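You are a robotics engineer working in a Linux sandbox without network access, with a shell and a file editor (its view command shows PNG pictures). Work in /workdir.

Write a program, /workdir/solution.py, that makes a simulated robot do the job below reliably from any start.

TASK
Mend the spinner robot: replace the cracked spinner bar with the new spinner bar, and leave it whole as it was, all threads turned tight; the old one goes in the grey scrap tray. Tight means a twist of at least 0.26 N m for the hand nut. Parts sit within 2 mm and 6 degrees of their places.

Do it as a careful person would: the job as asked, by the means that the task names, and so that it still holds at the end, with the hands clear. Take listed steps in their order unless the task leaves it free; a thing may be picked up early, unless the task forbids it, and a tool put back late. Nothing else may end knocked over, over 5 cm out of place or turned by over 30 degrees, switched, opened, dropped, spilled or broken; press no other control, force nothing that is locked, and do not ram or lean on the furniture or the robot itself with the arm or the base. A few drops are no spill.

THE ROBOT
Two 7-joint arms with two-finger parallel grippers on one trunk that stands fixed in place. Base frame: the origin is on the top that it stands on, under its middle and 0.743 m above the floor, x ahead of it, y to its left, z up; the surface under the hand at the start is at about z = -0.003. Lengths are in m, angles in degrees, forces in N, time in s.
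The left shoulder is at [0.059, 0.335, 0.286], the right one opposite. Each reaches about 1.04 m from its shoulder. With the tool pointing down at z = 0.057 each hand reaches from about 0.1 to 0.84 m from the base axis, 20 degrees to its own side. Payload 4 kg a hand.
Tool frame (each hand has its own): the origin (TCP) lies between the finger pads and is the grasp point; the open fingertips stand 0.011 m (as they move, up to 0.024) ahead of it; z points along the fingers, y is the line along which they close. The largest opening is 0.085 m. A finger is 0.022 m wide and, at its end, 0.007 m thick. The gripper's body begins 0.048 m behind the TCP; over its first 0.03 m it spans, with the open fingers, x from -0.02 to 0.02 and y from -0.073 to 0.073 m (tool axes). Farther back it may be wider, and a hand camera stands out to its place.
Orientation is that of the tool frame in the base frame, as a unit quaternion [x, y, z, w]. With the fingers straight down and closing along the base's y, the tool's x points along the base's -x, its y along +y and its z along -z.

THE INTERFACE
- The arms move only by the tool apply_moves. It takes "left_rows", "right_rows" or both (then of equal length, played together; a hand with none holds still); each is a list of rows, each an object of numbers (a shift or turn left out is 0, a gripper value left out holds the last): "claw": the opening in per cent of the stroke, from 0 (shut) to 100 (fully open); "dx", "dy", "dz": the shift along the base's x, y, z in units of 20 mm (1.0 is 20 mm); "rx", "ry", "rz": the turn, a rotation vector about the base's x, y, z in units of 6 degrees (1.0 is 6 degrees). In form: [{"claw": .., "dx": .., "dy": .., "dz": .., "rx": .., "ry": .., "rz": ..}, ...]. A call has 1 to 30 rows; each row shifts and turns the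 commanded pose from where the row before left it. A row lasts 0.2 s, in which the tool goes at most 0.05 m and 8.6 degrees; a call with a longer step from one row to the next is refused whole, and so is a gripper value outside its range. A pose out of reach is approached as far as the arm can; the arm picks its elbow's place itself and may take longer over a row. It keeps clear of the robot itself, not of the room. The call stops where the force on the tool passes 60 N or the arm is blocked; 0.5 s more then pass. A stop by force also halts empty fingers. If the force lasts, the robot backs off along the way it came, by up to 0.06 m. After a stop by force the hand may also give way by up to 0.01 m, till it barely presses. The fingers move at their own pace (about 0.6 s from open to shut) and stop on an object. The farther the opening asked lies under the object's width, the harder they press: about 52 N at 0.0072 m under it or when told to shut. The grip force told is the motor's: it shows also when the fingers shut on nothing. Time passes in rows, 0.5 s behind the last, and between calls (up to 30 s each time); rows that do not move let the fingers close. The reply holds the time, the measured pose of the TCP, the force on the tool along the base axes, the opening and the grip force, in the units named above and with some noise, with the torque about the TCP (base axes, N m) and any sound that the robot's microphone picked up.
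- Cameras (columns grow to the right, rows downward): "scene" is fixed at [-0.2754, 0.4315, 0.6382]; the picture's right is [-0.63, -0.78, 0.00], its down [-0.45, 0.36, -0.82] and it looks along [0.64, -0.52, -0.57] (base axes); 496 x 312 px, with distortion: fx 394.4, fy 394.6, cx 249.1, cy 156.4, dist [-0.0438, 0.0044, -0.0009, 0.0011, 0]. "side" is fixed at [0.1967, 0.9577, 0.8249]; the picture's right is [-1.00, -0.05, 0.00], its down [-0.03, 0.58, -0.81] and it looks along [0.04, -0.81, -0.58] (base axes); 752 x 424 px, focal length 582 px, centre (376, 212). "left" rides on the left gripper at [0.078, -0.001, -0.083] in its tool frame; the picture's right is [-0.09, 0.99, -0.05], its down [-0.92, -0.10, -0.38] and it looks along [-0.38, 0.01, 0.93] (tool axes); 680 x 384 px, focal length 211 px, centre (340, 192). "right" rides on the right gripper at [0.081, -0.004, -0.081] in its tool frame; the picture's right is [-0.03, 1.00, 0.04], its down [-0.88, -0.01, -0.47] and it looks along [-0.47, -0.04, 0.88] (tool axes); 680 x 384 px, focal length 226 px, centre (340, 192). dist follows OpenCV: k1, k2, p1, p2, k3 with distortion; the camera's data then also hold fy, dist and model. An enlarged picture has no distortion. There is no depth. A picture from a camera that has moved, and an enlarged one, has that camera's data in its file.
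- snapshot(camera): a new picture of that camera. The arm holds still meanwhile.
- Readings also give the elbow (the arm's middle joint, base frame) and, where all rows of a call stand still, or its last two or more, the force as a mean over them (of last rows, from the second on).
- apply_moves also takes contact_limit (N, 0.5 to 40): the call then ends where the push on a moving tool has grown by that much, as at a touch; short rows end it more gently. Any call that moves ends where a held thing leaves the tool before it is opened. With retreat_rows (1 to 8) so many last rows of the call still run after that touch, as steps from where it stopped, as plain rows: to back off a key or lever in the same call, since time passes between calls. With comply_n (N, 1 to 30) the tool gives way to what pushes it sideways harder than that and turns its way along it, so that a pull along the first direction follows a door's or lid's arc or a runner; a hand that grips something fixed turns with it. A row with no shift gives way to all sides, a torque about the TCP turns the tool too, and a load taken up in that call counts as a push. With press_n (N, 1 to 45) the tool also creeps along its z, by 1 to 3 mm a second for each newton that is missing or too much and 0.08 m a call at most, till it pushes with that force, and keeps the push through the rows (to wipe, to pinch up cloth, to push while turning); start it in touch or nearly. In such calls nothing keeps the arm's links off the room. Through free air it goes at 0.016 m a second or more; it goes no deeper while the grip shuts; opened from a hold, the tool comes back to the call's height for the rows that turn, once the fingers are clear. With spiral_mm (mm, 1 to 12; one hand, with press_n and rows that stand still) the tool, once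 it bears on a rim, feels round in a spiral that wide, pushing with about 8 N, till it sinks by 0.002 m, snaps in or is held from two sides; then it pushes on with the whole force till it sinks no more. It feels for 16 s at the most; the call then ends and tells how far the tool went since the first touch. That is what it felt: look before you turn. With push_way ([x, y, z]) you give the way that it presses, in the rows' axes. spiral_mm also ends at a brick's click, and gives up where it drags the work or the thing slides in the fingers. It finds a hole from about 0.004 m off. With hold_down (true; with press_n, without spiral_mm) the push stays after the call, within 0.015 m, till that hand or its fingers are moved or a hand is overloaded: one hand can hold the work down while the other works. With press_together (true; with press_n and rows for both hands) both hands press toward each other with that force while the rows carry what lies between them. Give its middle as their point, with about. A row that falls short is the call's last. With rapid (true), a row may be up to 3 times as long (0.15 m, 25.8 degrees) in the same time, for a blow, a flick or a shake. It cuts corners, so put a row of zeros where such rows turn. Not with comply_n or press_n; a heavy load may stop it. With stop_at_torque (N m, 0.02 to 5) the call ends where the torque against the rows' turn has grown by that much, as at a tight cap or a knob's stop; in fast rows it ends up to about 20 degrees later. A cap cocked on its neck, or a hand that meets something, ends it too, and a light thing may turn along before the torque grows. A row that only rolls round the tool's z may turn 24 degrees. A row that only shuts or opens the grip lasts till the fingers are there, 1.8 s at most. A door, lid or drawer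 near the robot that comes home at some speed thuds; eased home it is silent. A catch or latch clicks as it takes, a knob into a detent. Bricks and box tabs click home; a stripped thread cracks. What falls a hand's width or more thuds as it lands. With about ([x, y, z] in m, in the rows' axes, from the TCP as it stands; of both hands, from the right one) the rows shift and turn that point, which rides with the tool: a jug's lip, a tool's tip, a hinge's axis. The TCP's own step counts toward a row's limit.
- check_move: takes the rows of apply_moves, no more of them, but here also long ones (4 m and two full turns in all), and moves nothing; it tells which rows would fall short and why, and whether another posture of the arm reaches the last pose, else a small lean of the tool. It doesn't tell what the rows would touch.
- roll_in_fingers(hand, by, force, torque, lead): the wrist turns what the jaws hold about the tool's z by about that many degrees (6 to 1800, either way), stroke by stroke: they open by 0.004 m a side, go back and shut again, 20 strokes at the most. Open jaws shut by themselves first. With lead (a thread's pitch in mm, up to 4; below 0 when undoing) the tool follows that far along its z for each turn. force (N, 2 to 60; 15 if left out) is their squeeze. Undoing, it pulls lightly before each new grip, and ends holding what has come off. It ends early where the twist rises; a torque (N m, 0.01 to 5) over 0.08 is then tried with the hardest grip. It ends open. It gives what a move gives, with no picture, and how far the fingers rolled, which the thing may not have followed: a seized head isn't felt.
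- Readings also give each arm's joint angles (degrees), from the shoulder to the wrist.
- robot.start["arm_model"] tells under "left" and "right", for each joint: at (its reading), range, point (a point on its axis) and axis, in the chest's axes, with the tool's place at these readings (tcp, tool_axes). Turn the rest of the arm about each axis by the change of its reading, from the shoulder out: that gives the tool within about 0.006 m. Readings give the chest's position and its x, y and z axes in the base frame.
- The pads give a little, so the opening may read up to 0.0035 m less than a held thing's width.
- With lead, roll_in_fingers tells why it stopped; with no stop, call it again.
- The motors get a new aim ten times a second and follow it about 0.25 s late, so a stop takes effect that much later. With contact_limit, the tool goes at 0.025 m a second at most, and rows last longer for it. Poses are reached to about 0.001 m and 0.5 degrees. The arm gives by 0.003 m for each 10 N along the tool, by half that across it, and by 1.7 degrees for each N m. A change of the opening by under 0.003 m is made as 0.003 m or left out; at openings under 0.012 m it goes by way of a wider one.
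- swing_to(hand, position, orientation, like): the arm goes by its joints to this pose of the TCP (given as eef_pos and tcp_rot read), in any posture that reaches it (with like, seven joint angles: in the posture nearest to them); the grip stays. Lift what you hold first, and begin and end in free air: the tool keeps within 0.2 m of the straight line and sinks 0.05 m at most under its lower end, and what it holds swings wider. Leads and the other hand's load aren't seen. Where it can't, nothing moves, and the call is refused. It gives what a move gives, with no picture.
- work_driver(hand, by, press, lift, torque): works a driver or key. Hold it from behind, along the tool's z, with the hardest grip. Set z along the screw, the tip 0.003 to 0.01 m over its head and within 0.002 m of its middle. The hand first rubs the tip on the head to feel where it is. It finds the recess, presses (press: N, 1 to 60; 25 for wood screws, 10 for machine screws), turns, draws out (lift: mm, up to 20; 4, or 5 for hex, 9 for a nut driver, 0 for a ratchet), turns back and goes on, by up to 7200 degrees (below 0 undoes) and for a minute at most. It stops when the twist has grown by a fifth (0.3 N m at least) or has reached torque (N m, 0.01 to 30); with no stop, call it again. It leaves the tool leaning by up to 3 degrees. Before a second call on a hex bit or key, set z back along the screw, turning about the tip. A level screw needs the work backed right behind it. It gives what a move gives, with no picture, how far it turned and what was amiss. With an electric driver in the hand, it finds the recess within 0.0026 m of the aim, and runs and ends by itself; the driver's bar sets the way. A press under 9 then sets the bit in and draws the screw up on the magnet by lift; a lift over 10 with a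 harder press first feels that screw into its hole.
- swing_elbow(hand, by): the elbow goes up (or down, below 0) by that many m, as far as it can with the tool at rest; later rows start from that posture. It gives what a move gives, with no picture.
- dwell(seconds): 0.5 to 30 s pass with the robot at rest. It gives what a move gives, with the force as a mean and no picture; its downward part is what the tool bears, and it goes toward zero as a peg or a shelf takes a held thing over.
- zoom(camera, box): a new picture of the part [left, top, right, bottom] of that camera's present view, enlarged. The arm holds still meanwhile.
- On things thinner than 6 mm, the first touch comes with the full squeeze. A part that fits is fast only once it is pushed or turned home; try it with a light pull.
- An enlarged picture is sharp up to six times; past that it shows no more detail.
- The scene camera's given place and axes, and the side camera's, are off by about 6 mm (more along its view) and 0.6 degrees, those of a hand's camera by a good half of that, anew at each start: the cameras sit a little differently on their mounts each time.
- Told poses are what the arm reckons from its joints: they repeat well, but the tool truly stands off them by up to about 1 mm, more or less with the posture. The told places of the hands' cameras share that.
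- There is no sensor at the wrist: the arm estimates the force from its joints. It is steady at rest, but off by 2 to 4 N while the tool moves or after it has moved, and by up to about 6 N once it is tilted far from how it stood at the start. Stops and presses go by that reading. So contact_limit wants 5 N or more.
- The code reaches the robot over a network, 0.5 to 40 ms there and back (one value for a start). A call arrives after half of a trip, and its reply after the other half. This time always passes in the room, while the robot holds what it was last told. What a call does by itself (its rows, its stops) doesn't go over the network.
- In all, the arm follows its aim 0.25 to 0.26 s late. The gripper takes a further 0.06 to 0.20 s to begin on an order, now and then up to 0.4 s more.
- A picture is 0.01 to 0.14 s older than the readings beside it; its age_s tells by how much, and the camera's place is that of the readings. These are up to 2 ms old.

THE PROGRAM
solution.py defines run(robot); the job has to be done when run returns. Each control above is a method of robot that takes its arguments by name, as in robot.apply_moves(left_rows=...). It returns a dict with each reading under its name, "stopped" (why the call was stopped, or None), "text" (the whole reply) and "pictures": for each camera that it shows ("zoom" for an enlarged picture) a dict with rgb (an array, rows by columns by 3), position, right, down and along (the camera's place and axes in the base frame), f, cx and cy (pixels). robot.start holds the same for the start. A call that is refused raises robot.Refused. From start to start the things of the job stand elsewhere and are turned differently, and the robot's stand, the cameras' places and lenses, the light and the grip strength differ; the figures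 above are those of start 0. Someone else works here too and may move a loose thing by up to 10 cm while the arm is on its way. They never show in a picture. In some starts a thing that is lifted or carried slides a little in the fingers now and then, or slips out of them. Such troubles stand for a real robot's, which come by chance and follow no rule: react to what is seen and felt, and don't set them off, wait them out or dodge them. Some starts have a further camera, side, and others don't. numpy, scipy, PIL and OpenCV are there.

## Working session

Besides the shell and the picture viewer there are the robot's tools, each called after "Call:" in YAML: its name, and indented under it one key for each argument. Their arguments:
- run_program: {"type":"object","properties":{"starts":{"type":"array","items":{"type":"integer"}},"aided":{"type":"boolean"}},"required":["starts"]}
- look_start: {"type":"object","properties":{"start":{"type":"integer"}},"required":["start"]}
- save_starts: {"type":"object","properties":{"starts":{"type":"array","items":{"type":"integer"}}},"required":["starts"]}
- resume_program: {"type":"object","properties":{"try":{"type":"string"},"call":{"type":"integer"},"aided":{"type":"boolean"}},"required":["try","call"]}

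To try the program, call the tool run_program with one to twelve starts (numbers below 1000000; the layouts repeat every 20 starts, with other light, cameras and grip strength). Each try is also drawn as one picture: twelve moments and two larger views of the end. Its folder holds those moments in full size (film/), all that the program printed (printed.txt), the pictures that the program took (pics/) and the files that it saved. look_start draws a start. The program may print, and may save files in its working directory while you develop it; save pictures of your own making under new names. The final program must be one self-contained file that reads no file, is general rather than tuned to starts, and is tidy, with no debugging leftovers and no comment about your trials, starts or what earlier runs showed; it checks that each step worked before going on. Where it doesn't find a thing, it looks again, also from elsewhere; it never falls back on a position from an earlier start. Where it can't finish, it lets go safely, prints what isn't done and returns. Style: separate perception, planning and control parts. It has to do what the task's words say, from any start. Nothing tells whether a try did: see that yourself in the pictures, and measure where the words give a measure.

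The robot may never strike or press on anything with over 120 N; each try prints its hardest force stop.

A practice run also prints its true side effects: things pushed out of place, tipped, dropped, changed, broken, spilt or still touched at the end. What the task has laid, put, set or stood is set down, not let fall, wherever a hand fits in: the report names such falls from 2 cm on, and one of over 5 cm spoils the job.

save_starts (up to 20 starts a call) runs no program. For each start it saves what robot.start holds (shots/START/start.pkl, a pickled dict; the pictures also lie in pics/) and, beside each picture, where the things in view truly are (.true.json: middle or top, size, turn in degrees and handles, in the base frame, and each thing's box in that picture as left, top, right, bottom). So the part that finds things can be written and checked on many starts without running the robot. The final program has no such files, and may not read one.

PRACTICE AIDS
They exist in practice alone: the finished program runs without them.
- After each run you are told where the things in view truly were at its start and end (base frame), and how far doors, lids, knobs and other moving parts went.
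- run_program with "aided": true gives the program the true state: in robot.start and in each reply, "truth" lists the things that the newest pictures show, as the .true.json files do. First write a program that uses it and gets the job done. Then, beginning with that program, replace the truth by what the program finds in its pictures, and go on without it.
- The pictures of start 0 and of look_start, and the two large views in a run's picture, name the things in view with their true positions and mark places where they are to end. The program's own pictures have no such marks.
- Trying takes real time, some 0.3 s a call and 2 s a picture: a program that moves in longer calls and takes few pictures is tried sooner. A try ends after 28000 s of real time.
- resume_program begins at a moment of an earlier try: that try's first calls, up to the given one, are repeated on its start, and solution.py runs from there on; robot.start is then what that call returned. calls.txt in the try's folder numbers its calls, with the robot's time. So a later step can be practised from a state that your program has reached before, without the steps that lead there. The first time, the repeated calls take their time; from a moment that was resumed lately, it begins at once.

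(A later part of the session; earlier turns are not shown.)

View /workdir/runs/041_start1473/film.png

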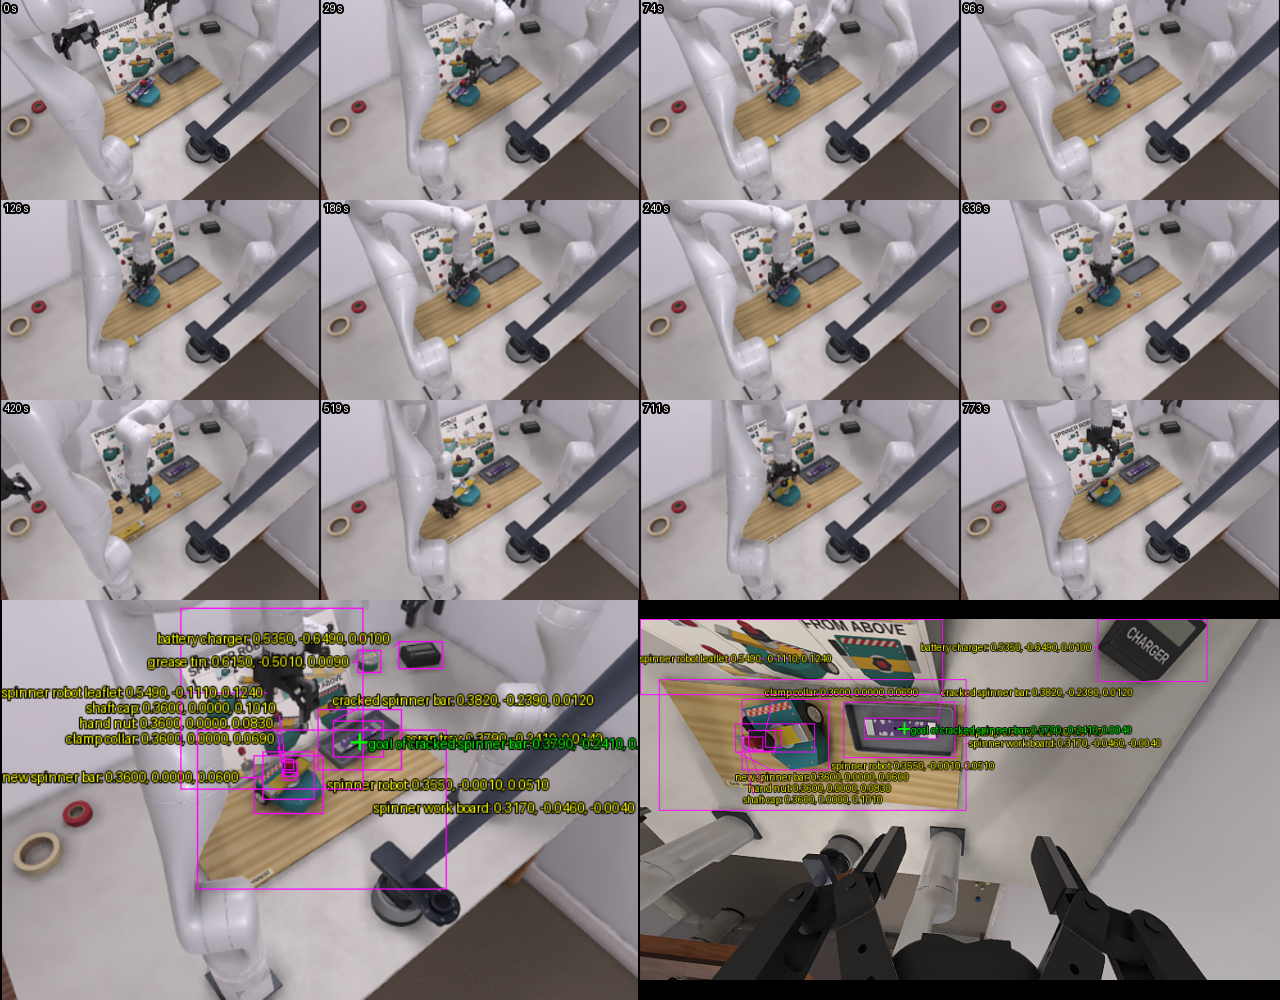

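View /workdir/runs/041_start1494/film.png

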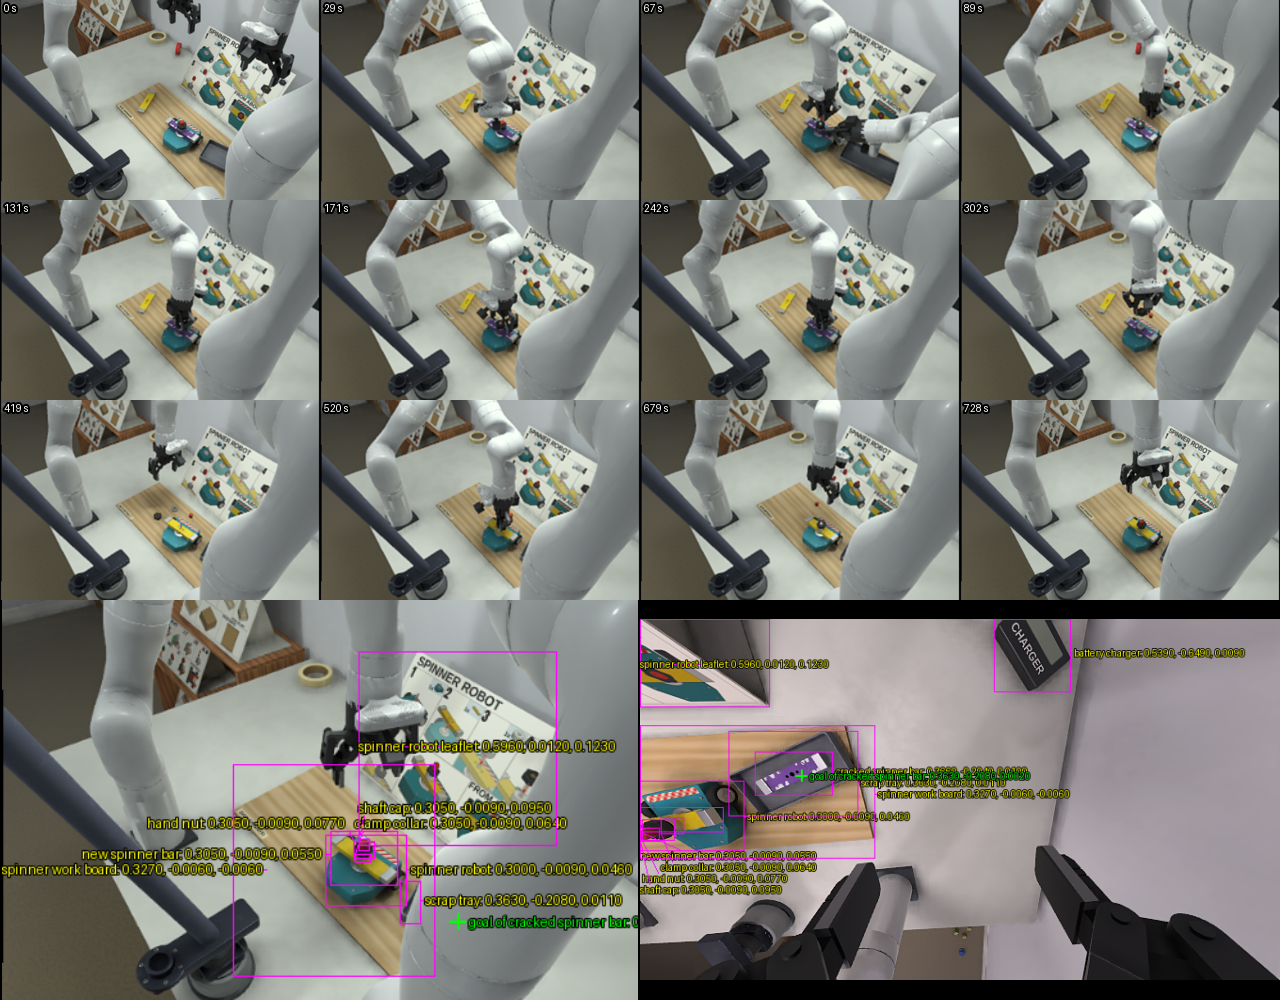

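```bash
cd /workdir; cat src/60_job.py
```

```text
# ======================================================================================
# The job
# ======================================================================================

FIRM_PRESS, LIGHT_PRESS = 42.0, 10.0    # keep the light chassis from lifting or turning
SOFT_BITE = 3 * MM                      # by which the opening lies under a part's width in a soft grip
STROKE_DEPTH = 6 * MM                   # by which the fingers reach lower to turn the nut than to carry it
SEAT_DOUBT = 3 * MM                     # how far off its seat a seated part may be measured
GRASP_LEANS = range(-30, 31, 6)
ATTEMPTS = 6


class Repair:
    def __init__(self, robot):
        readings = dict(robot.start)
        self.left, self.right = Arm(robot, "left", readings), Arm(robot, "right", readings)
        self.arm = self.left
        self.chassis = Pose((self.left.hand.position + self.right.hand.position) / 2).at_height(DECK_HEIGHT)
        self.scale = 1.0
        self.parts, self.tray, self.free_points = (), None, None
        self.on_shaft = set()
        self.held, self.in_hand = None, None

    # ---- What is known ----------------------------------------------------------------

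    @property
    def board(self):
        """The point of the board under the shaft."""
        return self.chassis @ (-UP * DECK_HEIGHT * self.scale)

    @property
    def safe_z(self):
        return self.chassis.z + 0.125

    @property
    def other_arm(self):
        return self.right if self.arm is self.left else self.left

    def seat_of(self, part):
        return self.chassis @ Pose(UP * part.seat)

    def obstacles(self, but):
        body = np.concatenate([rectangle(-68, 68, 62, 5, 8) - (0, 8, 0), np.outer(np.arange(0, 60, 8), UP)])
        things = [thing for thing in (*self.parts, self.tray) if thing is not but]
        return np.concatenate([self.chassis @ (body * MM), *(thing.pose @ thing.edges[::3, 0] for thing in things)])

    def easiest(self, part, hands):
        obstacles = self.obstacles(but=part)
        return min(hands, key=lambda hand: awkwardness(self.arm.reach, hand, part.width + FINGER_PLAY, obstacles))

    # ---- Getting about ----------------------------------------------------------------

    def go(self, goal, gap=None):
        """Take the working hand to a pose, with the other hand out of its way."""
        other = self.other_arm
        aside = goal.position[1] + other.reach.side * 0.3
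        if other.reach.side * (aside - other.hand.position[1]) > 0.03:
            other.travel(Pose((0.36, aside, 0.32)), self.safe_z)
        self.arm.travel(goal, self.safe_z, gap)

    def overviews(self, centre, radius=None):
        """Pictures of the bench from above a point, then from round about."""
        for shift in ((0, 0), (0, -0.12), (0, 0.12), (-0.08, 0), (0.08, 0)):
            self.go(Pose((min(centre[0], 0.37) + shift[0], centre[1] + shift[1], 0.32)), None if self.held else STROKE)
            yield self.arm.look(centre, radius)

    # ---- Finding things ---------------------------------------------------------------

    def calibrate_camera(self, guess):
        """Measure the chassis and the working arm's camera together; tells whether that worked."""
        pictures = []
        for view in calibration_views(self.arm.reach, guess.position):
            if pictures:
                self.arm.move(view)
            else:
                self.go(view, STROKE)
            pictures.append(self.arm.look(guess.position, 0.088))
        matches = [match for picture in pictures if (match := match_screws(picture, guess, 1.0, 0.16))]
        guess, _, numbers = max(matches, key=lambda match: len(match[2]), default=(None, None, ()))
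        if len(numbers) < 5:
            return False
        sightings = [(picture.told_camera, *match[1:]) for picture in pictures
                     if (match := match_screws(picture, guess, 1.0, 0.16)) and len(match[2]) >= 3
                     and abs(wrap(match[0].yaw - guess.yaw)) < 5]
        error, chassis, scale, misfit = calibrate(sightings, guess)
        if len(sightings) < 5 or misfit > 0.8:
            return False
        self.arm.camera_error, self.arm.deck_z = error, chassis.z
        self.place_chassis(chassis)
        if not self.parts:
            self.scale = scale
        return True

    def place_chassis(self, pose):
        for part in self.on_shaft:
            part.pose = pose @ self.chassis.inverse @ part.pose
        self.chassis = pose

    def sight_chassis(self, radius=0.088):
        """Renew the chassis' pose from where the hand is; tells whether it was seen.

        The farther it seems to have moved, the more of its screws have to bear that out.
        """
        match = match_screws(self.arm.look(self.chassis.position, radius), self.chassis, self.scale, 0.02)
        if match is None:
            return False
        pose, _, numbers = match
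        moved = self.chassis.inverse @ pose
        doubt = length(moved.position) / (25 * MM) + abs(moved.yaw) / 15
        if len(numbers) < min(4, 2 + int(doubt)):
            return False
        self.place_chassis(pose)
        return True

    def search_chassis(self):
        for turn in (0, 70, -70):
            heading = self.arm.reach.easy_heading(self.chassis.position) + turn
            self.go(viewpoint(self.chassis.position, heading, 0.2, (0.06, 0)))
            if self.sight_chassis(0.16):
                return
        raise Failure("the spinner robot is lost from sight")

    def go_over_chassis(self, goal):
        """Go to a hand pose over the chassis and look at it, following it if it has moved."""
        goal = self.chassis.inverse @ goal
        for _ in range(4):
            expected = self.chassis
            self.go(self.chassis @ goal)
            if not self.sight_chassis():
                self.search_chassis()
            elif length(self.chassis.position - expected.position) < 5 * MM:
                return
        raise Failure("the spinner robot does not stay in sight")

    def locate_tray(self, viewed_from):
        for picture in self.overviews(viewed_from):
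            if tray := find_tray(picture, self.board):
                self.tray = tray
                return picture
        raise Failure("the scrap tray is not to be found")

    def is_wrong_bar(self, picture, part, pose):
        """Whether one bar was taken for the other; only their colours tell them apart."""
        shares = {bar: colour_share(picture, bar, pose) for bar in (self.old_bar, self.new_bar)}
        return part in shares and shares[part] < max(shares.values())

    def measure(self, part, grasp, freedom, reach):
        """Renew a part's pose from two views on the way down to a grasp; tells whether it is there."""
        self.go(grasp.shifted(-0.06 * along(grasp.yaw)).at_height(self.safe_z), STROKE)
        pictures = [self.arm.look(part.pose @ (UP * part.height), part.radius + reach)]
        guesses = search(pictures[0], part, part.pose, reach, 30)
        if not guesses:
            return False
        guess, support = fit(pictures, part, guesses[0], freedom)
        if support < LEAST_SUPPORT or self.is_wrong_bar(pictures[0], part, guess):
            return False
        self.arm.move(grasp.shifted(guess.position - part.pose.position).at_height(self.safe_z))
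        self.arm.move(self.arm.hand.at_height(min(grasp.z + 0.06, self.safe_z - 0.02)))
        pictures.append(self.arm.look(guess @ (UP * part.height), part.radius + 0.012))
        pose, support = fit(pictures, part, guess, freedom)
        if support >= LEAST_SUPPORT:
            part.pose = pose
        return support >= LEAST_SUPPORT

    def whereabouts(self, part):
        """Where a loose part may be: where it was left, then what looks like it round about or on the deck."""
        below = Pose(part.pose.position).at_height(self.board[2])
        if part.pose.z < self.chassis.z:
            yield part.pose
        for centre, reach in ((below, 0.18), (self.chassis, 0.07)):
            for picture in self.overviews(centre.position, 0.18):
                yield from search(picture, part, centre, reach, 90, 2)

    def locate(self, part):
        """Find a loose part and leave the arm that suits it just over it."""
        for guess in self.whereabouts(part):
            part.pose = guess
            found = self.measure(part, self.choose_arm(part, grasps(part, GRASP_LEANS)), LYING, 0.02)
            if part is self.cap and self.tip_up_cap():
                raise Failure("the cap had toppled over")
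            if found:
                return
        raise Failure(f"the {part.name} is not to be found")

    def is_empty_handed(self):
        return self.arm.gap < self.held.width - 6 * MM

    def check_held(self):
        if self.is_empty_handed():
            raise Failure(f"the {self.held.name} slipped from the fingers")

    def measure_held(self):
        self.check_held()
        part, hand = self.held, self.arm.hand
        picture = self.arm.look(hand @ self.in_hand @ (UP * part.height / 2), 1.15 * part.radius + 0.01)
        pose, support = fit_in_fingers(picture, part, hand @ self.in_hand)
        if support < LEAST_SUPPORT:
            raise Failure(f"the {part.name} is not to be made out between the fingers")
        self.in_hand = hand.inverse @ pose

    def measure_on_shaft(self, part, over_seat=0.0):
        """Renew a part's pose on the shaft; tells whether it is there."""
        self.go_over_chassis(Pose.level(self.chassis.position, self.arm.hand.yaw).at_height(self.safe_z))
        part.pose = self.seat_of(part).shifted(UP * over_seat)
        return self.measure(part, self.nearest_grasp(part), ON_SHAFT, 0.006)

    def check_seated(self, part):
        if not self.measure_on_shaft(part):
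            raise Failure(f"the {part.name} is not to be seen on the shaft")
        off = self.seat_of(part).inverse @ part.pose
        if length(off.position) > SEAT_DOUBT or off.tilt > 5:
            raise Failure(f"the {part.name} is not in its seat")

    # ---- Handling parts ---------------------------------------------------------------

    def choose_arm(self, part, hands, wanted_lean=0.0):
        """Take the arm that best suits one of a loose part's grasps, and give that grasp."""
        obstacles = self.obstacles(but=part)
        self.arm, grasp = min(
            product((self.left, self.right), hands),
            key=lambda pair: awkwardness(pair[0].reach, pair[1], part.width + FINGER_PLAY, obstacles, wanted_lean)
            + 1.5 * (pair[0] is self.right))
        if self.arm.camera_error is NO_CAMERA_ERROR and not self.calibrate_camera(self.chassis):
            raise Failure(f"the {self.arm.name} camera does not make out the spinner robot")
        self.place_chassis(self.chassis.at_height(self.arm.deck_z))
        return grasp

    def nearest_grasp(self, part, leans=(0,)):
        return min(grasps(part, leans), key=lambda grasp: length(rotation_vector(grasp.axes @ self.arm.hand.axes.T)))

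    def reach_round(self, part, grasp):
        """Lower the open fingers round a part from above it."""
        over = part.pose.z + GRIP_HEIGHT + part.height + 6 * MM - grasp.z
        self.arm.move(grasp @ Pose(UP * over), 0.02, part.width + FINGER_PLAY)
        if self.arm.feel_to(grasp @ Pose(UP * 4 * MM), 4 * MM):
            raise Failure(f"the fingers meet something over the {part.name}")
        self.arm.move(grasp)

    def grip(self, part, firmly=True):
        self.arm.play([claw_row(part.width - SOFT_BITE)] + [claw_row(0)] * firmly)
        self.held = part
        self.in_hand = min(equivalents(part, self.arm.hand.inverse @ part.pose), key=lambda pose: abs(pose.yaw))
        if self.is_empty_handed():
            raise Failure(f"the {part.name} is no longer where it was")
        if abs(self.arm.gap - part.width) > 2.5 * MM:
            self.held = None
            raise Failure(f"the fingers did not close on the {part.name}")

    def release(self, play=FINGER_PLAY):
        part, self.held = self.held, None
        self.arm.play(self.arm.press_rows(0) + [claw_row(part.width + play)])
        part.pose = self.arm.hand @ self.in_hand
        self.arm.move(self.arm.hand @ Pose(UP * 0.04), 0.015)

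    def grip_on_shaft(self, part):
        self.go_over_chassis(self.easiest(part, grasps(part)).at_height(self.chassis.z + 0.11))
        self.reach_round(part, self.nearest_grasp(part))
        self.grip(part)

    def draw_off_shaft(self):
        """Lift the held part clear of the shaft, and make sure that the chassis stays behind."""
        start = self.arm.hand
        for z in (start.z + 0.01, self.chassis.z + SHAFT_TOP * self.scale + GRIP_HEIGHT + 0.02):
            self.arm.move(start.at_height(z), 5 * MM)
            if not self.sight_chassis():
                self.arm.feel_to(start.at_height(self.held.pose.z + GRIP_HEIGHT))
                raise Failure(f"the chassis comes along with the {self.held.name}")
        self.measure_held()
        self.on_shaft.discard(self.held)

    def fetch(self, part):
        """Get a part into the hand, from the shaft or from wherever it lies."""
        if part in self.on_shaft:
            self.grip_on_shaft(part)
            self.draw_off_shaft()
        elif part is not self.held:
            self.locate(part)
            grasp = self.nearest_grasp(part, GRASP_LEANS)
            on_deck = part.pose.z > self.chassis.z - 0.015
            if on_deck and part in (self.old_bar, self.new_bar):
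                grasp = end_grasp(part, grasp, self.chassis.position)
                self.arm.move(grasp.at_height(self.arm.hand.z))
            self.reach_round(part, grasp)
            self.grip(part)
            self.arm.move(self.arm.hand.shifted(UP * 0.02), 0.01)

    def hand_for(self, pose):
        """The easiest hand pose that brings the held part to a pose."""
        return self.easiest(self.held, [each @ self.in_hand.inverse for each in equivalents(self.held, pose)])

    def set_down(self, hand, play=FINGER_PLAY):
        self.go(hand.shifted(UP * 0.03))
        touched = self.arm.feel_to(hand.shifted(-UP * 0.012))
        self.check_held()
        if not touched or self.arm.hand.z > hand.z + 0.012:
            raise Failure(f"the {self.held.name} does not come to rest where it should")
        self.release(play)

    def park(self, hand_at=None):
        """Stand the held part on a bare spot of the board; `hand_at` may give the hand's pose for a spot."""
        while len(self.free_points):
            spot = parking_spot(self.arm.reach, self.free_points, self.board, self.obstacles(but=self.held))
            hand = hand_at(spot) if hand_at else self.hand_for(Pose(spot))
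            if self.arm.reach.allows(hand):
                self.go(Pose.level(spot, hand.yaw).at_height(self.safe_z))
                if is_bare(self.arm.look(spot, 0.05), spot):
                    return self.set_down(hand)
            self.free_points = self.free_points[length(self.free_points - spot) > 0.04]
        raise Failure("there is no room on the board")

    def put_on_shaft(self):
        """Thread the held part over the shaft and lower it till it rests."""
        part, tip = self.held, SHAFT_TOP * self.scale
        for offset in (0, 0, 1.7 * MM, -1.7 * MM):
            seat = self.chassis.inverse @ self.hand_for(self.seat_of(part)) @ Pose((offset, 0, 0)) @ self.in_hand
            self.go_over_chassis(self.chassis @ seat.at_height(tip + 0.02) @ self.in_hand.inverse)
            self.measure_held()
            for height in (tip + 0.01, tip + 0.003):
                self.arm.move(self.chassis @ seat.at_height(height) @ self.in_hand.inverse, 5 * MM)
            self.arm.feel_to(self.chassis @ seat.shifted(-UP * 0.008) @ self.in_hand.inverse)
            self.check_held()
            if (self.arm.hand @ self.in_hand).z < self.seat_of(part).z + 2 * part.proud + SEAT_DOUBT:
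                self.on_shaft.add(part)
                return self.release()
        raise Failure(f"the {part.name} does not go over the shaft")

    # ---- The cap ----------------------------------------------------------------------

    def pull_cap(self):
        """Pull the cap off while the other hand holds the chassis down by its bar."""
        holder, cap = self.other_arm, self.cap
        rest = holder.hand
        spot = self.chassis @ (0.034 * np.sign(self.chassis.axes[1, 0]) * holder.reach.side, 0, self.collar.seat)
        hold = holder_pose(holder.reach, spot)
        grasp = min(grasps(cap), key=lambda hand: along(hand.yaw) @ along(hold.yaw)
                    + 9 * (abs(self.arm.reach.twist(hand)) > 100))
        self.go(grasp.shifted((0, -0.15 * holder.reach.side, 0)).at_height(self.safe_z + 0.03), STROKE)
        ready = hold.shifted(0.04 * along(hold.yaw) + 0.13 * UP)
        hold = self.chassis.inverse @ hold
        holder.swing(ready)
        try:
            self.sight_chassis()
            holder.move(self.chassis @ hold.shifted(UP * 0.015), gap=0)
            if not holder.feel_to(self.chassis @ hold.shifted(-UP * 0.01)):
                raise Failure("the holding hand misses the bar")
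            holder.press(FIRM_PRESS)
            self.arm.move(self.nearest_grasp(cap).at_height(self.chassis.z + 0.11))
            if not self.sight_chassis():
                raise Failure("the spinner robot is lost from sight")
            self.reach_round(cap, self.nearest_grasp(cap))
            self.grip(cap)
            self.arm.move(self.arm.hand.shifted(UP * 0.028), 4 * MM)
        finally:
            holder.press(0)
            holder.move(holder.hand.shifted(0.012 * UP + 0.005 * along(holder.hand.yaw)))
            holder.move(holder.hand.shifted(0.08 * along(holder.hand.yaw) + 0.03 * UP))
            holder.move(holder.hand.shifted(0.12 * UP), gap=STROKE)
            holder.swing(rest)
        self.draw_off_shaft()

    def tip_up_cap(self):
        """If the cap under the camera has toppled, tip it toward upright; tells whether it had.

        The hand takes it leaning toward its top, if there is room, and sets it down leaning the other way.
        There it falls on its foot, or else lies ready for the next go.
        """
        def hand_at(spot):
            away, toward = tipping_poses(self.arm.reach, cap, spot, self.obstacles(but=cap))
            return away if grasp.axes[0, 0] > 0 else toward

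        cap = self.cap
        lying = find_toppled(self.arm.look(cap.pose.position, 0.035), cap)
        if lying is None:
            return False
        grasp = self.choose_arm(cap, either_way_round(grasps(lying, (0, TIPPING_LEAN))), TIPPING_LEAN)
        grasp = lying.pose.inverse @ grasp
        if not self.measure(lying, self.easiest(cap, either_way_round(grasps(lying, GRASP_LEANS))), LYING, 0.02):
            return False
        cap.pose = Pose.level(lying.pose.position, lying.pose.yaw)
        self.go(cap.pose @ grasp.shifted(UP * 0.06))
        self.reach_round(cap, cap.pose @ grasp)
        self.grip(cap)
        self.arm.move(self.arm.hand.shifted(UP * 0.02), 0.01)
        self.park(hand_at)
        return True

    def push_cap_home(self):
        """Press on the cap with the shut fingertips till it has snapped in, or harder than any cap needs."""
        arm, cap = self.arm, self.cap
        cap.pose = self.seat_of(cap)
        self.go_over_chassis(self.easiest(cap, grasps(cap)).at_height(self.chassis.z + 0.11))
        touch = self.nearest_grasp(cap).at_height(cap.pose.z + cap.height - FINGERTIP_EDGE[2])
        arm.set_gap(0)
        arm.move(touch.shifted(UP * 0.007))
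        if not arm.feel_to(touch.shifted(-UP * 0.007), 1.5 * MM):
            raise Failure("the cap is not on the shaft")
        for force in np.arange(12, 70, 7):
            arm.press(force)
            if "snap" in arm.sounds or arm.reading("contact_force")[2] > 49:
                break
        arm.press(0)
        arm.move(touch.shifted(UP * 0.02))

    # ---- The nut ----------------------------------------------------------------------

    def sight_nut(self, sense):
        """Look at the nut, and reach round the flats where a stroke begins; gives its pose on the chassis."""
        def first_grasp():
            return min(grasps(self.nut), key=lambda hand: abs(reach.twist(hand) + 90 * sense - 5 * reach.side))

        reach, nut = self.arm.reach, self.nut
        self.go_over_chassis(first_grasp().at_height(self.chassis.z + 0.1))
        guess = Pose.level(self.chassis.position, nut.pose.yaw).at_height(nut.pose.z)
        picture = self.arm.look(guess @ (UP * nut.height), 0.03)
        for found in search(picture, nut, guess, 0.008, 30):
            ray = found @ (UP * nut.height) - picture.camera.pose.position
            to_shaft = ray * ((guess.position - found.position)[:2] @ ray[:2]) / (ray[:2] @ ray[:2])
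            pose, support = fit([picture], nut, found.shifted(to_shaft), ON_THREAD)
            if support >= LEAST_SUPPORT:
                nut.pose = pose
                self.reach_round(nut, first_grasp().shifted(-UP * STROKE_DEPTH))
                return self.chassis.inverse @ pose
        raise Failure("the nut is not to be seen on the shaft")

    def turn_nut(self, angle, force):
        """Turn the nut by an angle (above 0 undoes it), bearing down on it."""
        self.grip(self.nut, firmly=force == FIRM_PRESS)
        self.arm.play_through(self.arm.press_rows(force) + turn_rows(angle, THREAD_PITCH))

    def turn_back(self, angle):
        """Let go of the nut after a stroke, and get ready for the next."""
        arm, nut, self.held = self.arm, self.nut, None
        nut.pose = nut.pose @ Pose.level(UP * THREAD_PITCH * angle / 360, angle)
        arm.play_through(arm.press_rows(0) + [claw_row(STROKE)] + turn_rows(-angle) + rows_for())
        seen = self.sight_chassis()
        off = arm.hand.inverse @ self.nearest_grasp(nut).shifted(-UP * STROKE_DEPTH)
        if not seen or length(off.position[:2]) > 4 * MM or abs(off.yaw) > 8:
            self.sight_nut(np.sign(angle))
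        elif abs(off.z) > 1 * MM:
            arm.play(rows_for(UP * off.z))

    def undo_nut(self):
        first = self.sight_nut(+1)
        self.turn_nut(20, FIRM_PRESS)
        self.release()
        if abs(wrap(self.sight_nut(+1).yaw - first.yaw, 60)) < 8:
            if first.z > self.nut.seat + self.nut.proud / 2:
                return      # it only lies on the end of the thread
            raise Failure("the nut does not come loose")
        for strokes in (4, 4, 4, 3, 2, 2, 2, 2, 2, 2):
            before = self.nut.pose.z
            for _ in range(strokes):
                self.turn_nut(180, LIGHT_PRESS)
                self.turn_back(180)
            self.sight_nut(+1)
            if self.nut.pose.z - before < 0.45 * strokes * THREAD_PITCH / 2:
                return
        raise Failure("the nut does not come off its thread")

    def run_nut_down(self):
        """Turn the nut down to within about a turn of its seat."""
        for _ in range(8):
            strokes = min(4, int((self.sight_nut(-1).z - self.nut.seat - 1.1 * MM) / (THREAD_PITCH / 2)))
            if strokes <= 0:
                return
            for _ in range(strokes):
                self.turn_nut(-180, LIGHT_PRESS)
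                self.turn_back(-180)
        raise Failure("the nut does not run down its thread")

    # ---- The steps; each can be taken up again after a failure ------------------------

    def survey(self):
        """find the spinner robot, the scrap tray and the new bar"""
        middle = self.chassis.position
        self.right.swing(Pose((0.38, middle[1] - 0.33, 0.34)))
        self.left.swing(Pose((0.37, middle[1], 0.34)))
        for picture in self.overviews(middle):
            spot = spot_chassis(picture, self.chassis.z)
            if spot is not None and self.calibrate_camera(Pose(spot)):
                break
        else:
            raise Failure("the spinner robot is not to be found")
        self.parts = self.cap, self.nut, self.collar, self.old_bar, self.new_bar = spinner_parts(self.scale)
        self.on_shaft = set(self.parts) - {self.new_bar}
        for part in self.on_shaft:
            part.pose = self.seat_of(part)
        picture = self.locate_tray(self.board)
        self.free_points = bare_wood(picture, self.board)
        self.left.reach.front = self.right.reach.front = self.free_points[:, 0].max(initial=self.board[0]) + 0.04
        self.new_bar.pose = (*search(picture, self.new_bar, Pose(self.board), 0.4, 90), Pose(self.board))[0]

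    def remove_cap(self):
        """pull off the cap"""
        if self.cap in self.on_shaft:
            self.pull_cap()
        self.fetch(self.cap)
        self.park()

    def remove_nut(self):
        """undo the hand nut"""
        if self.nut in self.on_shaft:
            self.undo_nut()
        self.fetch(self.nut)
        self.park()

    def remove_collar(self):
        """lift off the collar"""
        self.fetch(self.collar)
        self.park()

    def scrap_old_bar(self):
        """put the cracked bar in the scrap tray"""
        bar = self.old_bar
        self.fetch(bar)
        beside_tray = self.tray.pose.position + (0, 0.2, 0)
        self.locate_tray(beside_tray)
        self.measure_held()
        self.set_down(self.hand_for(self.tray.pose.shifted(UP * TRAY_FLOOR)), 10 * MM)
        for pose in search(self.locate_tray(beside_tray), bar, bar.pose, 0.12, 90):
            bar.pose = pose
        if length((bar.pose.position - self.tray.pose.position)[:2]) > 0.03:
            raise Failure("the cracked bar is not in the tray")

    def fit_new_bar(self):
        """fit the new bar"""
        self.fetch(self.new_bar)
        self.put_on_shaft()
        self.check_seated(self.new_bar)

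    def fit_collar(self):
        """put the collar back"""
        self.fetch(self.collar)
        self.put_on_shaft()
        self.check_seated(self.collar)

    def fit_nut(self):
        """put the hand nut back"""
        self.fetch(self.nut)
        self.put_on_shaft()

    def tighten_nut(self):
        """turn the hand nut tight"""
        arm, twists = self.arm, []
        self.run_nut_down()
        for _ in range(6):
            self.grip(self.nut)
            arm.press(FIRM_PRESS)
            twists.append(arm.reading("ft_torque")[2])
            self.sight_chassis()
            yaw = self.chassis.yaw
            for _ in range(18):
                arm.play_through(turn_rows(-10, THREAD_PITCH))
                twists.append(arm.reading("ft_torque")[2])
                self.sight_chassis()
                dragged = wrap(yaw - self.chassis.yaw) > 4      # only a tight nut turns the pressed chassis
                if dragged or is_tight(twists):
                    return self.release()
            self.turn_back(-180)
        raise Failure("the nut does not tighten")

    def check_nut(self):
        """see that the hand nut is down"""
        self.check_seated(self.nut)

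    def fit_cap(self):
        """push the cap home"""
        self.left.sounds = self.right.sounds = ""
        if self.cap not in self.on_shaft:
            self.fetch(self.cap)
            self.put_on_shaft()
        self.push_cap_home()
        self.check_seated(self.cap)

    # ---- When something goes wrong ----------------------------------------------------

    def recover(self):
        """Let go of anything but a loose part, lift the hand clear, and see where a lost part went."""
        arm, part = self.arm, self.held
        arm.play(arm.press_rows(0) + rows_for(count=4))
        lost = part is not None and self.is_empty_handed()
        if lost:
            part.pose = arm.hand @ self.in_hand
        if lost or part in self.on_shaft:
            self.held = None
        if not self.held:
            arm.set_gap(arm.gap + FINGER_PLAY)
        arm.play(arm.rows_to(arm.hand.at_height(max(arm.hand.z, self.safe_z)), 0.01))
        if lost and length((part.pose.position - self.chassis.position)[:2]) < 0.02:
            self.on_shaft.discard(part)
            if self.measure_on_shaft(part, part.proud):
                self.on_shaft.add(part)

    def attempt(self, step):
        for _ in range(ATTEMPTS):
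            try:
                step()
                return True
            except Failure as trouble:
                print(f"Trying to {step.__doc__}: {trouble}.")
            with suppress(Failure):
                self.recover()
        return False

    def empty_hand(self):
        """set down what is still held"""
        if self.held:
            self.park()

    def retire(self):
        self.attempt(self.empty_hand)
        for arm in (self.left, self.right):
            with suppress(Failure):
                arm.move(arm.hand.at_height(max(arm.hand.z, 0.26)))


def run(robot):
    job = Repair(robot)
    steps = [job.survey, job.remove_cap, job.remove_nut, job.remove_collar, job.scrap_old_bar,
             job.fit_new_bar, job.fit_collar, job.fit_nut, job.tighten_nut, job.check_nut, job.fit_cap]
    while steps and job.attempt(steps[0]):
        steps.pop(0)
    job.retire()
    print("Not done: " + "; ".join(step.__doc__ for step in steps) + "." if steps else "The spinner robot is mended.")
```

Call:
run_program:
  starts: [1600,1621,1642,1663,1684,1705,1726,1747,1768,1789]

```text
start 1600: the program ran to its end; ended at 736 s after 519 calls; force stops 0; side effects: none; picture: runs/042_start1600/film.png
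truly, at the start (base frame, m): spinner robot middle [0.357, 0.003, 0.055], turned -48.0 degrees; new spinner bar middle [0.223, 0.175, 0.011], turned -124.0 degrees; clamp collar middle [0.361, 0.006, 0.073], turned -48.0 degrees; hand nut middle [0.361, 0.006, 0.086], turned -48.0 degrees; shaft cap middle [0.361, 0.006, 0.104], turned -48.0 degrees; cracked spinner bar middle [0.361, 0.006, 0.063], turned -48.0 degrees; grey scrap tray top [0.362, -0.211, 0.009], turned 73.0 degrees; spinner robot leaflet middle [0.614, -0.001, 0.129], turned -88.0 degrees; scrap tray middle [0.362, -0.211, 0.018], turned 73.0 degrees; insulating tape roll middle [0.637, 0.462, 0.006], turned -97.0 degrees; spinner work board middle [0.345, -0.017, 0.001], turned -95.0 degrees
truly, at the end (base frame, m): spinner robot middle [0.359, 0.001, 0.055], turned -49.0 degrees; new spinner bar middle [0.363, 0.004, 0.063], turned -49.0 degrees; clamp collar middle [0.363, 0.004, 0.073], turned -50.0 degrees; hand nut middle [0.363, 0.004, 0.086], turned -94.0 degrees; shaft cap middle [0.363, 0.004, 0.104], turned 43.0 degrees; cracked spinner bar middle [0.366, -0.208, 0.017], turned -107.0 degrees; grey scrap tray top [0.364, -0.212, 0.009], turned 73.0 degrees; spinner work board middle [0.346, -0.018, 0.001], turned -95.0 degrees; spinner robot leaflet middle [0.614, -0.001, 0.129], turned -88.0 degrees; scrap tray middle [0.364, -0.212, 0.018], turned 73.0 degrees; grease tin middle [0.637, -0.481, 0.014], turned -69.0 degrees
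The spinner robot is mended.

start 1621: the program ran to its end; ended at 670 s after 536 calls; force stops 0; side effects: none; picture: runs/042_start1621/film.png
truly, at the start (base frame, m): 
truly, at the end (base frame, m): 
The spinner robot is mended.

start 1642: the program ran to its end; ended at 772 s after 577 calls; force stops 0; side effects: none; picture: runs/042_start1642/film.png
truly, at the start (base frame, m): spinner robot middle [0.35, 0.022, 0.052], turned -94.0 degrees; new spinner bar middle [0.248, 0.187, 0.011], turned -89.0 degrees; clamp collar middle [0.355, 0.021, 0.07], turned -94.0 degrees; hand nut middle [0.355, 0.021, 0.082], turned -94.0 degrees; shaft cap middle [0.355, 0.021, 0.1], turned -94.0 degrees; cracked spinner bar middle [0.355, 0.021, 0.06], turned -94.0 degrees; grey scrap tray top [0.323, -0.166, 0.008], turned 84.0 degrees; spinner robot leaflet middle [0.572, -0.026, 0.127], turned -91.0 degrees; scrap tray middle [0.323, -0.166, 0.017], turned 84.0 degrees; spinner work board middle [0.3, 0.028, -0.001], turned -98.0 degrees; grease tin middle [0.606, -0.45, 0.011], turned -50.0 degrees
truly, at the end (base frame, m): spinner robot middle [0.353, 0.019, 0.052], turned -95.0 degrees; new spinner bar middle [0.358, 0.019, 0.06], turned -94.0 degrees; clamp collar middle [0.359, 0.019, 0.07], turned -95.0 degrees; hand nut middle [0.358, 0.019, 0.082], turned 7.0 degrees; shaft cap middle [0.358, 0.019, 0.1], turned -7.0 degrees; cracked spinner bar middle [0.325, -0.164, 0.015], turned -96.0 degrees; grey scrap tray top [0.324, -0.167, 0.008], turned 84.0 degrees; spinner work board middle [0.301, 0.027, -0.001], turned -98.0 degrees; spinner robot leaflet middle [0.572, -0.026, 0.127], turned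 -91.0 degrees; scrap tray middle [0.324, -0.167, 0.017], turned 84.0 degrees; grease tin middle [0.606, -0.45, 0.011], turned -50.0 degrees; battery charger middle [0.54, -0.63, 0.013], turned -112.0 degrees
The spinner robot is mended.

start 1663: the program ran to its end; ended at 734 s after 557 calls; force stops 0; side effects: none; picture: runs/042_start1663/film.png
truly, at the start (base frame, m): spinner robot middle [0.308, -0.055, 0.058], turned -69.0 degrees; new spinner bar middle [0.291, 0.209, 0.016], turned -3.0 degrees; clamp collar middle [0.313, -0.053, 0.077], turned -69.0 degrees; hand nut middle [0.313, -0.053, 0.09], turned -69.0 degrees; shaft cap middle [0.313, -0.053, 0.109], turned -69.0 degrees; cracked spinner bar middle [0.313, -0.053, 0.067], turned -69.0 degrees; grey scrap tray top [0.368, -0.281, 0.012], turned -96.0 degrees; scrap tray middle [0.368, -0.281, 0.022], turned -96.0 degrees; spinner robot leaflet middle [0.585, -0.099, 0.132], turned -93.0 degrees; spinner work board middle [0.311, -0.062, 0.004], turned -92.0 degrees; grease tin middle [0.57, -0.551, 0.018], turned -131.0 degrees
truly, at the end (base frame, m): spinner robot middle [0.308, -0.06, 0.058], turned -70.0 degrees; new spinner bar middle [0.313, -0.058, 0.067], turned -70.0 degrees; clamp collar middle [0.313, -0.058, 0.077], turned -78.0 degrees; hand nut middle [0.313, -0.058, 0.09], turned 51.0 degrees; shaft cap middle [0.313, -0.058, 0.109], turned -166.0 degrees; cracked spinner bar middle [0.369, -0.282, 0.02], turned -97.0 degrees; grey scrap tray top [0.368, -0.282, 0.012], turned -96.0 degrees; spinner work board middle [0.311, -0.063, 0.004], turned -92.0 degrees; spinner robot leaflet middle [0.585, -0.099, 0.132], turned -93.0 degrees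; scrap tray middle [0.368, -0.282, 0.022], turned -96.0 degrees; battery charger middle [0.496, -0.735, 0.017], turned -96.0 degrees; grease tin middle [0.57, -0.551, 0.018], turned -131.0 degrees
The spinner robot is mended.

start 1684: the program ran to its end; ended at 696 s after 521 calls; force stops 0; side effects: none; picture: runs/042_start1684/film.png
truly, at the start (base frame, m): spinner robot middle [0.348, -0.047, 0.051], turned -117.0 degrees; new spinner bar middle [0.337, 0.209, 0.008], turned 145.0 degrees; clamp collar middle [0.353, -0.049, 0.07], turned -117.0 degrees; hand nut middle [0.353, -0.049, 0.083], turned -117.0 degrees; shaft cap middle [0.353, -0.049, 0.102], turned -117.0 degrees; cracked spinner bar middle [0.353, -0.049, 0.06], turned -117.0 degrees; grey scrap tray top [0.387, -0.246, 0.004], turned 97.0 degrees; scrap tray middle [0.387, -0.246, 0.013], turned 97.0 degrees; spinner robot leaflet middle [0.626, -0.117, 0.124], turned -89.0 degrees; spinner work board middle [0.337, -0.043, -0.005], turned -94.0 degrees
truly, at the end (base frame, m): spinner robot middle [0.35, -0.049, 0.051], turned -119.0 degrees; new spinner bar middle [0.355, -0.052, 0.06], turned 61.0 degrees; clamp collar middle [0.354, -0.052, 0.069], turned -150.0 degrees; hand nut middle [0.354, -0.052, 0.083], turned 93.0 degrees; shaft cap middle [0.354, -0.052, 0.102], turned -176.0 degrees; cracked spinner bar middle [0.39, -0.246, 0.012], turned -83.0 degrees; grey scrap tray top [0.388, -0.247, 0.004], turned 97.0 degrees; spinner work board middle [0.338, -0.044, -0.005], turned -94.0 degrees; scrap tray middle [0.388, -0.247, 0.013], turned 97.0 degrees; spinner robot leaflet middle [0.626, -0.117, 0.124], turned -89.0 degrees; battery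 charger middle [0.631, -0.733, 0.027], turned -53.0 degrees; grease tin middle [0.684, -0.557, 0.009], turned -122.0 degrees
The spinner robot is mended.

start 1705: the program ran to its end; ended at 761 s after 566 calls; force stops 0; side effects: none; picture: runs/042_start1705/film.png
truly, at the start (base frame, m): spinner robot middle [0.264, 0.0, 0.054], turned -78.0 degrees; new spinner bar middle [0.183, 0.199, 0.012], turned 58.0 degrees; clamp collar middle [0.269, 0.001, 0.072], turned -78.0 degrees; hand nut middle [0.269, 0.001, 0.085], turned -78.0 degrees; shaft cap middle [0.269, 0.001, 0.103], turned -78.0 degrees; cracked spinner bar middle [0.269, 0.001, 0.062], turned -78.0 degrees; grey scrap tray top [0.353, -0.214, 0.008], turned 101.0 degrees; scrap tray middle [0.353, -0.214, 0.017], turned 101.0 degrees; spinner robot leaflet middle [0.578, 0.006, 0.128], turned -91.0 degrees; grease tin middle [0.648, -0.453, 0.014], turned -30.0 degrees; spinner work board middle [0.303, -0.009, 0.0], turned -88.0 degrees
truly, at the end (base frame, m): spinner robot middle [0.265, -0.002, 0.054], turned -80.0 degrees; new spinner bar middle [0.27, 0.0, 0.062], turned 100.0 degrees; clamp collar middle [0.27, -0.001, 0.072], turned -59.0 degrees; hand nut middle [0.27, -0.001, 0.085], turned -68.0 degrees; shaft cap middle [0.27, -0.001, 0.103], turned 6.0 degrees; cracked spinner bar middle [0.355, -0.213, 0.016], turned -79.0 degrees; grey scrap tray top [0.354, -0.215, 0.008], turned 101.0 degrees; spinner work board middle [0.304, -0.01, 0.0], turned -88.0 degrees; scrap tray middle [0.354, -0.215, 0.017], turned 101.0 degrees; spinner robot leaflet middle [0.578, 0.006, 0.128], turned -91.0 degrees; grease tin middle [0.648, -0.453, 0.014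], turned -30.0 degrees
The spinner robot is mended.

start 1726: the program ran to its end; ended at 826 s after 630 calls; force stops 0; side effects: none; picture: runs/042_start1726/film.png
truly, at the start (base frame, m): spinner robot middle [0.29, -0.096, 0.057], turned -78.0 degrees; new spinner bar middle [0.21, 0.114, 0.015], turned -163.0 degrees; clamp collar middle [0.295, -0.095, 0.076], turned -78.0 degrees; hand nut middle [0.295, -0.095, 0.089], turned -78.0 degrees; shaft cap middle [0.295, -0.095, 0.108], turned -78.0 degrees; cracked spinner bar middle [0.295, -0.095, 0.066], turned -78.0 degrees; grey scrap tray top [0.382, -0.279, 0.011], turned -83.0 degrees; scrap tray middle [0.382, -0.279, 0.02], turned -83.0 degrees; spinner robot leaflet middle [0.598, -0.149, 0.131], turned -86.0 degrees; spinner work board middle [0.305, -0.08, 0.002], turned -88.0 degrees
truly, at the end (base frame, m): spinner robot middle [0.291, -0.1, 0.057], turned -80.0 degrees; new spinner bar middle [0.296, -0.099, 0.066], turned 100.0 degrees; clamp collar middle [0.297, -0.099, 0.076], turned -78.0 degrees; hand nut middle [0.296, -0.099, 0.089], turned 53.0 degrees; shaft cap middle [0.296, -0.099, 0.108], turned -16.0 degrees; cracked spinner bar middle [0.384, -0.276, 0.019], turned -82.0 degrees; grey scrap tray top [0.383, -0.282, 0.011], turned -83.0 degrees; spinner work board middle [0.306, -0.082, 0.002], turned -88.0 degrees; scrap tray middle [0.383, -0.282, 0.02], turned -83.0 degrees; spinner robot leaflet middle [0.598, -0.149, 0.131], turned -86.0 degrees; grease tin middle [0.647, -0.503, 0.016], turned 72.0 degrees; battery charger middle [0.621, -0.675, 0.016], turned -46.0 degrees
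Trying to put the cracked bar in the scrap tray: the left arm was stopped: stopped in row 11 (left hand): the held thing left the tool; the commanded pose is now the measured one.
Trying to fit the new bar: the right arm was stopped: stopped in row 4 (right hand): the held thing left the tool; the commanded pose is now the measured one.
The spinner robot is mended.

start 1747: the program ran to its end; ended at 739 s after 562 calls; force stops 0; side effects: none; picture: runs/042_start1747/film.png
truly, at the start (base frame, m): spinner robot middle [0.355, 0.142, 0.057], turned -92.0 degrees; new spinner bar middle [0.364, 0.377, 0.015], turned 178.0 degrees; clamp collar middle [0.36, 0.141, 0.075], turned -92.0 degrees; hand nut middle [0.36, 0.141, 0.088], turned -92.0 degrees; shaft cap middle [0.36, 0.141, 0.106], turned -92.0 degrees; cracked spinner bar middle [0.36, 0.141, 0.065], turned -92.0 degrees; grey scrap tray top [0.352, -0.11, 0.012], turned 83.0 degrees; insulating tape roll middle [0.673, 0.486, 0.008], turned -43.0 degrees; masking tape roll middle [0.599, 0.628, 0.01], turned -132.0 degrees; spinner robot leaflet middle [0.6, 0.025, 0.131], turned -89.0 degrees; scrap tray middle [0.352, -0.11, 0.021], turned 83.0 degrees; spinner work board middle [0.32, 0.114, 0.003], turned -97.0 degrees
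truly, at the end (base frame, m): spinner robot middle [0.359, 0.139, 0.057], turned -91.0 degrees; new spinner bar middle [0.364, 0.139, 0.065], turned 89.0 degrees; clamp collar middle [0.364, 0.139, 0.075], turned -96.0 degrees; hand nut middle [0.364, 0.139, 0.088], turned -150.0 degrees; shaft cap middle [0.364, 0.139, 0.106], turned -147.0 degrees; cracked spinner bar middle [0.355, -0.11, 0.019], turned -97.0 degrees; grey scrap tray top [0.354, -0.111, 0.012], turned 83.0 degrees; spinner work board middle [0.322, 0.113, 0.003], turned -97.0 degrees; spinner robot leaflet middle [0.6, 0.025, 0.131], turned -89.0 degrees; scrap tray middle [0.354, -0.111, 0.021], turned 83.0 degrees; battery charger middle [0.549, -0.561, 0.017], turned -105.0 degrees; grease tin middle [0.619, -0.442, 0.016], turned -77.0 degrees
Trying to undo the hand nut: the nut does not come loose.
The spinner robot is mended.

start 1768: the program ran to its end; ended at 771 s after 585 calls; force stops 0; side effects: none; picture: runs/042_start1768/film.png
truly, at the start (base frame, m): spinner robot middle [0.368, 0.029, 0.055], turned -89.0 degrees; new spinner bar middle [0.355, 0.206, 0.013], turned -126.0 degrees; clamp collar middle [0.373, 0.029, 0.073], turned -89.0 degrees; hand nut middle [0.373, 0.029, 0.086], turned -89.0 degrees; shaft cap middle [0.373, 0.029, 0.105], turned -89.0 degrees; cracked spinner bar middle [0.373, 0.029, 0.064], turned -89.0 degrees; grey scrap tray top [0.383, -0.176, 0.009], turned 79.0 degrees; spinner robot leaflet middle [0.61, -0.085, 0.129], turned -92.0 degrees; scrap tray middle [0.383, -0.176, 0.018], turned 79.0 degrees; spinner work board middle [0.346, 0.015, 0.001], turned -88.0 degrees; insulating tape roll middle [0.65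, 0.43, 0.028], turned -118.0 degrees
truly, at the end (base frame, m): spinner robot middle [0.37, 0.03, 0.055], turned -90.0 degrees; new spinner bar middle [0.375, 0.029, 0.064], turned -90.0 degrees; clamp collar middle [0.374, 0.03, 0.073], turned -113.0 degrees; hand nut middle [0.375, 0.03, 0.086], turned -8.0 degrees; shaft cap middle [0.375, 0.03, 0.105], turned 9.0 degrees; cracked spinner bar middle [0.383, -0.177, 0.017], turned -102.0 degrees; grey scrap tray top [0.385, -0.178, 0.009], turned 79.0 degrees; spinner work board middle [0.348, 0.014, 0.001], turned -88.0 degrees; spinner robot leaflet middle [0.61, -0.085, 0.129], turned -92.0 degrees; scrap tray middle [0.385, -0.178, 0.018], turned 79.0 degrees; grease tin middle [0.653, -0.484, 0.014], turned -92.0 degrees
The spinner robot is mended.

start 1789: the program ran to its end; ended at 765 s after 579 calls; force stops 0; side effects: none; picture: runs/042_start1789/film.png
truly, at the start (base frame, m): spinner robot middle [0.373, -0.004, 0.051], turned -86.0 degrees; new spinner bar middle [0.233, 0.202, 0.008], turned 13.0 degrees; clamp collar middle [0.378, -0.004, 0.07], turned -86.0 degrees; hand nut middle [0.378, -0.004, 0.083], turned -86.0 degrees; shaft cap middle [0.378, -0.004, 0.102], turned -86.0 degrees; cracked spinner bar middle [0.378, -0.004, 0.06], turned -86.0 degrees; grey scrap tray top [0.396, -0.237, 0.004], turned -98.0 degrees; scrap tray middle [0.396, -0.237, 0.014], turned -98.0 degrees; spinner robot leaflet middle [0.622, 0.014, 0.124], turned -89.0 degrees; spinner work board middle [0.352, -0.03, -0.004], turned -92.0 degrees; grease tin middle [0.629, -0.523, 0.01], turned -62.0 degrees
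truly, at the end (base frame, m): spinner robot middle [0.377, -0.007, 0.051], turned -88.0 degrees; new spinner bar middle [0.382, -0.007, 0.06], turned -88.0 degrees; clamp collar middle [0.381, -0.007, 0.07], turned -87.0 degrees; hand nut middle [0.382, -0.007, 0.083], turned -165.0 degrees; shaft cap middle [0.382, -0.007, 0.102], turned 1.0 degrees; cracked spinner bar middle [0.399, -0.237, 0.012], turned -98.0 degrees; grey scrap tray top [0.397, -0.238, 0.004], turned -98.0 degrees; spinner work board middle [0.354, -0.031, -0.004], turned -92.0 degrees; spinner robot leaflet middle [0.622, 0.014, 0.124], turned -89.0 degrees; scrap tray middle [0.397, -0.238, 0.014], turned -98.0 degrees; grease tin middle [0.629, -0.523, 0.01], turned -62.0 degrees
The spinner robot is mended.
```

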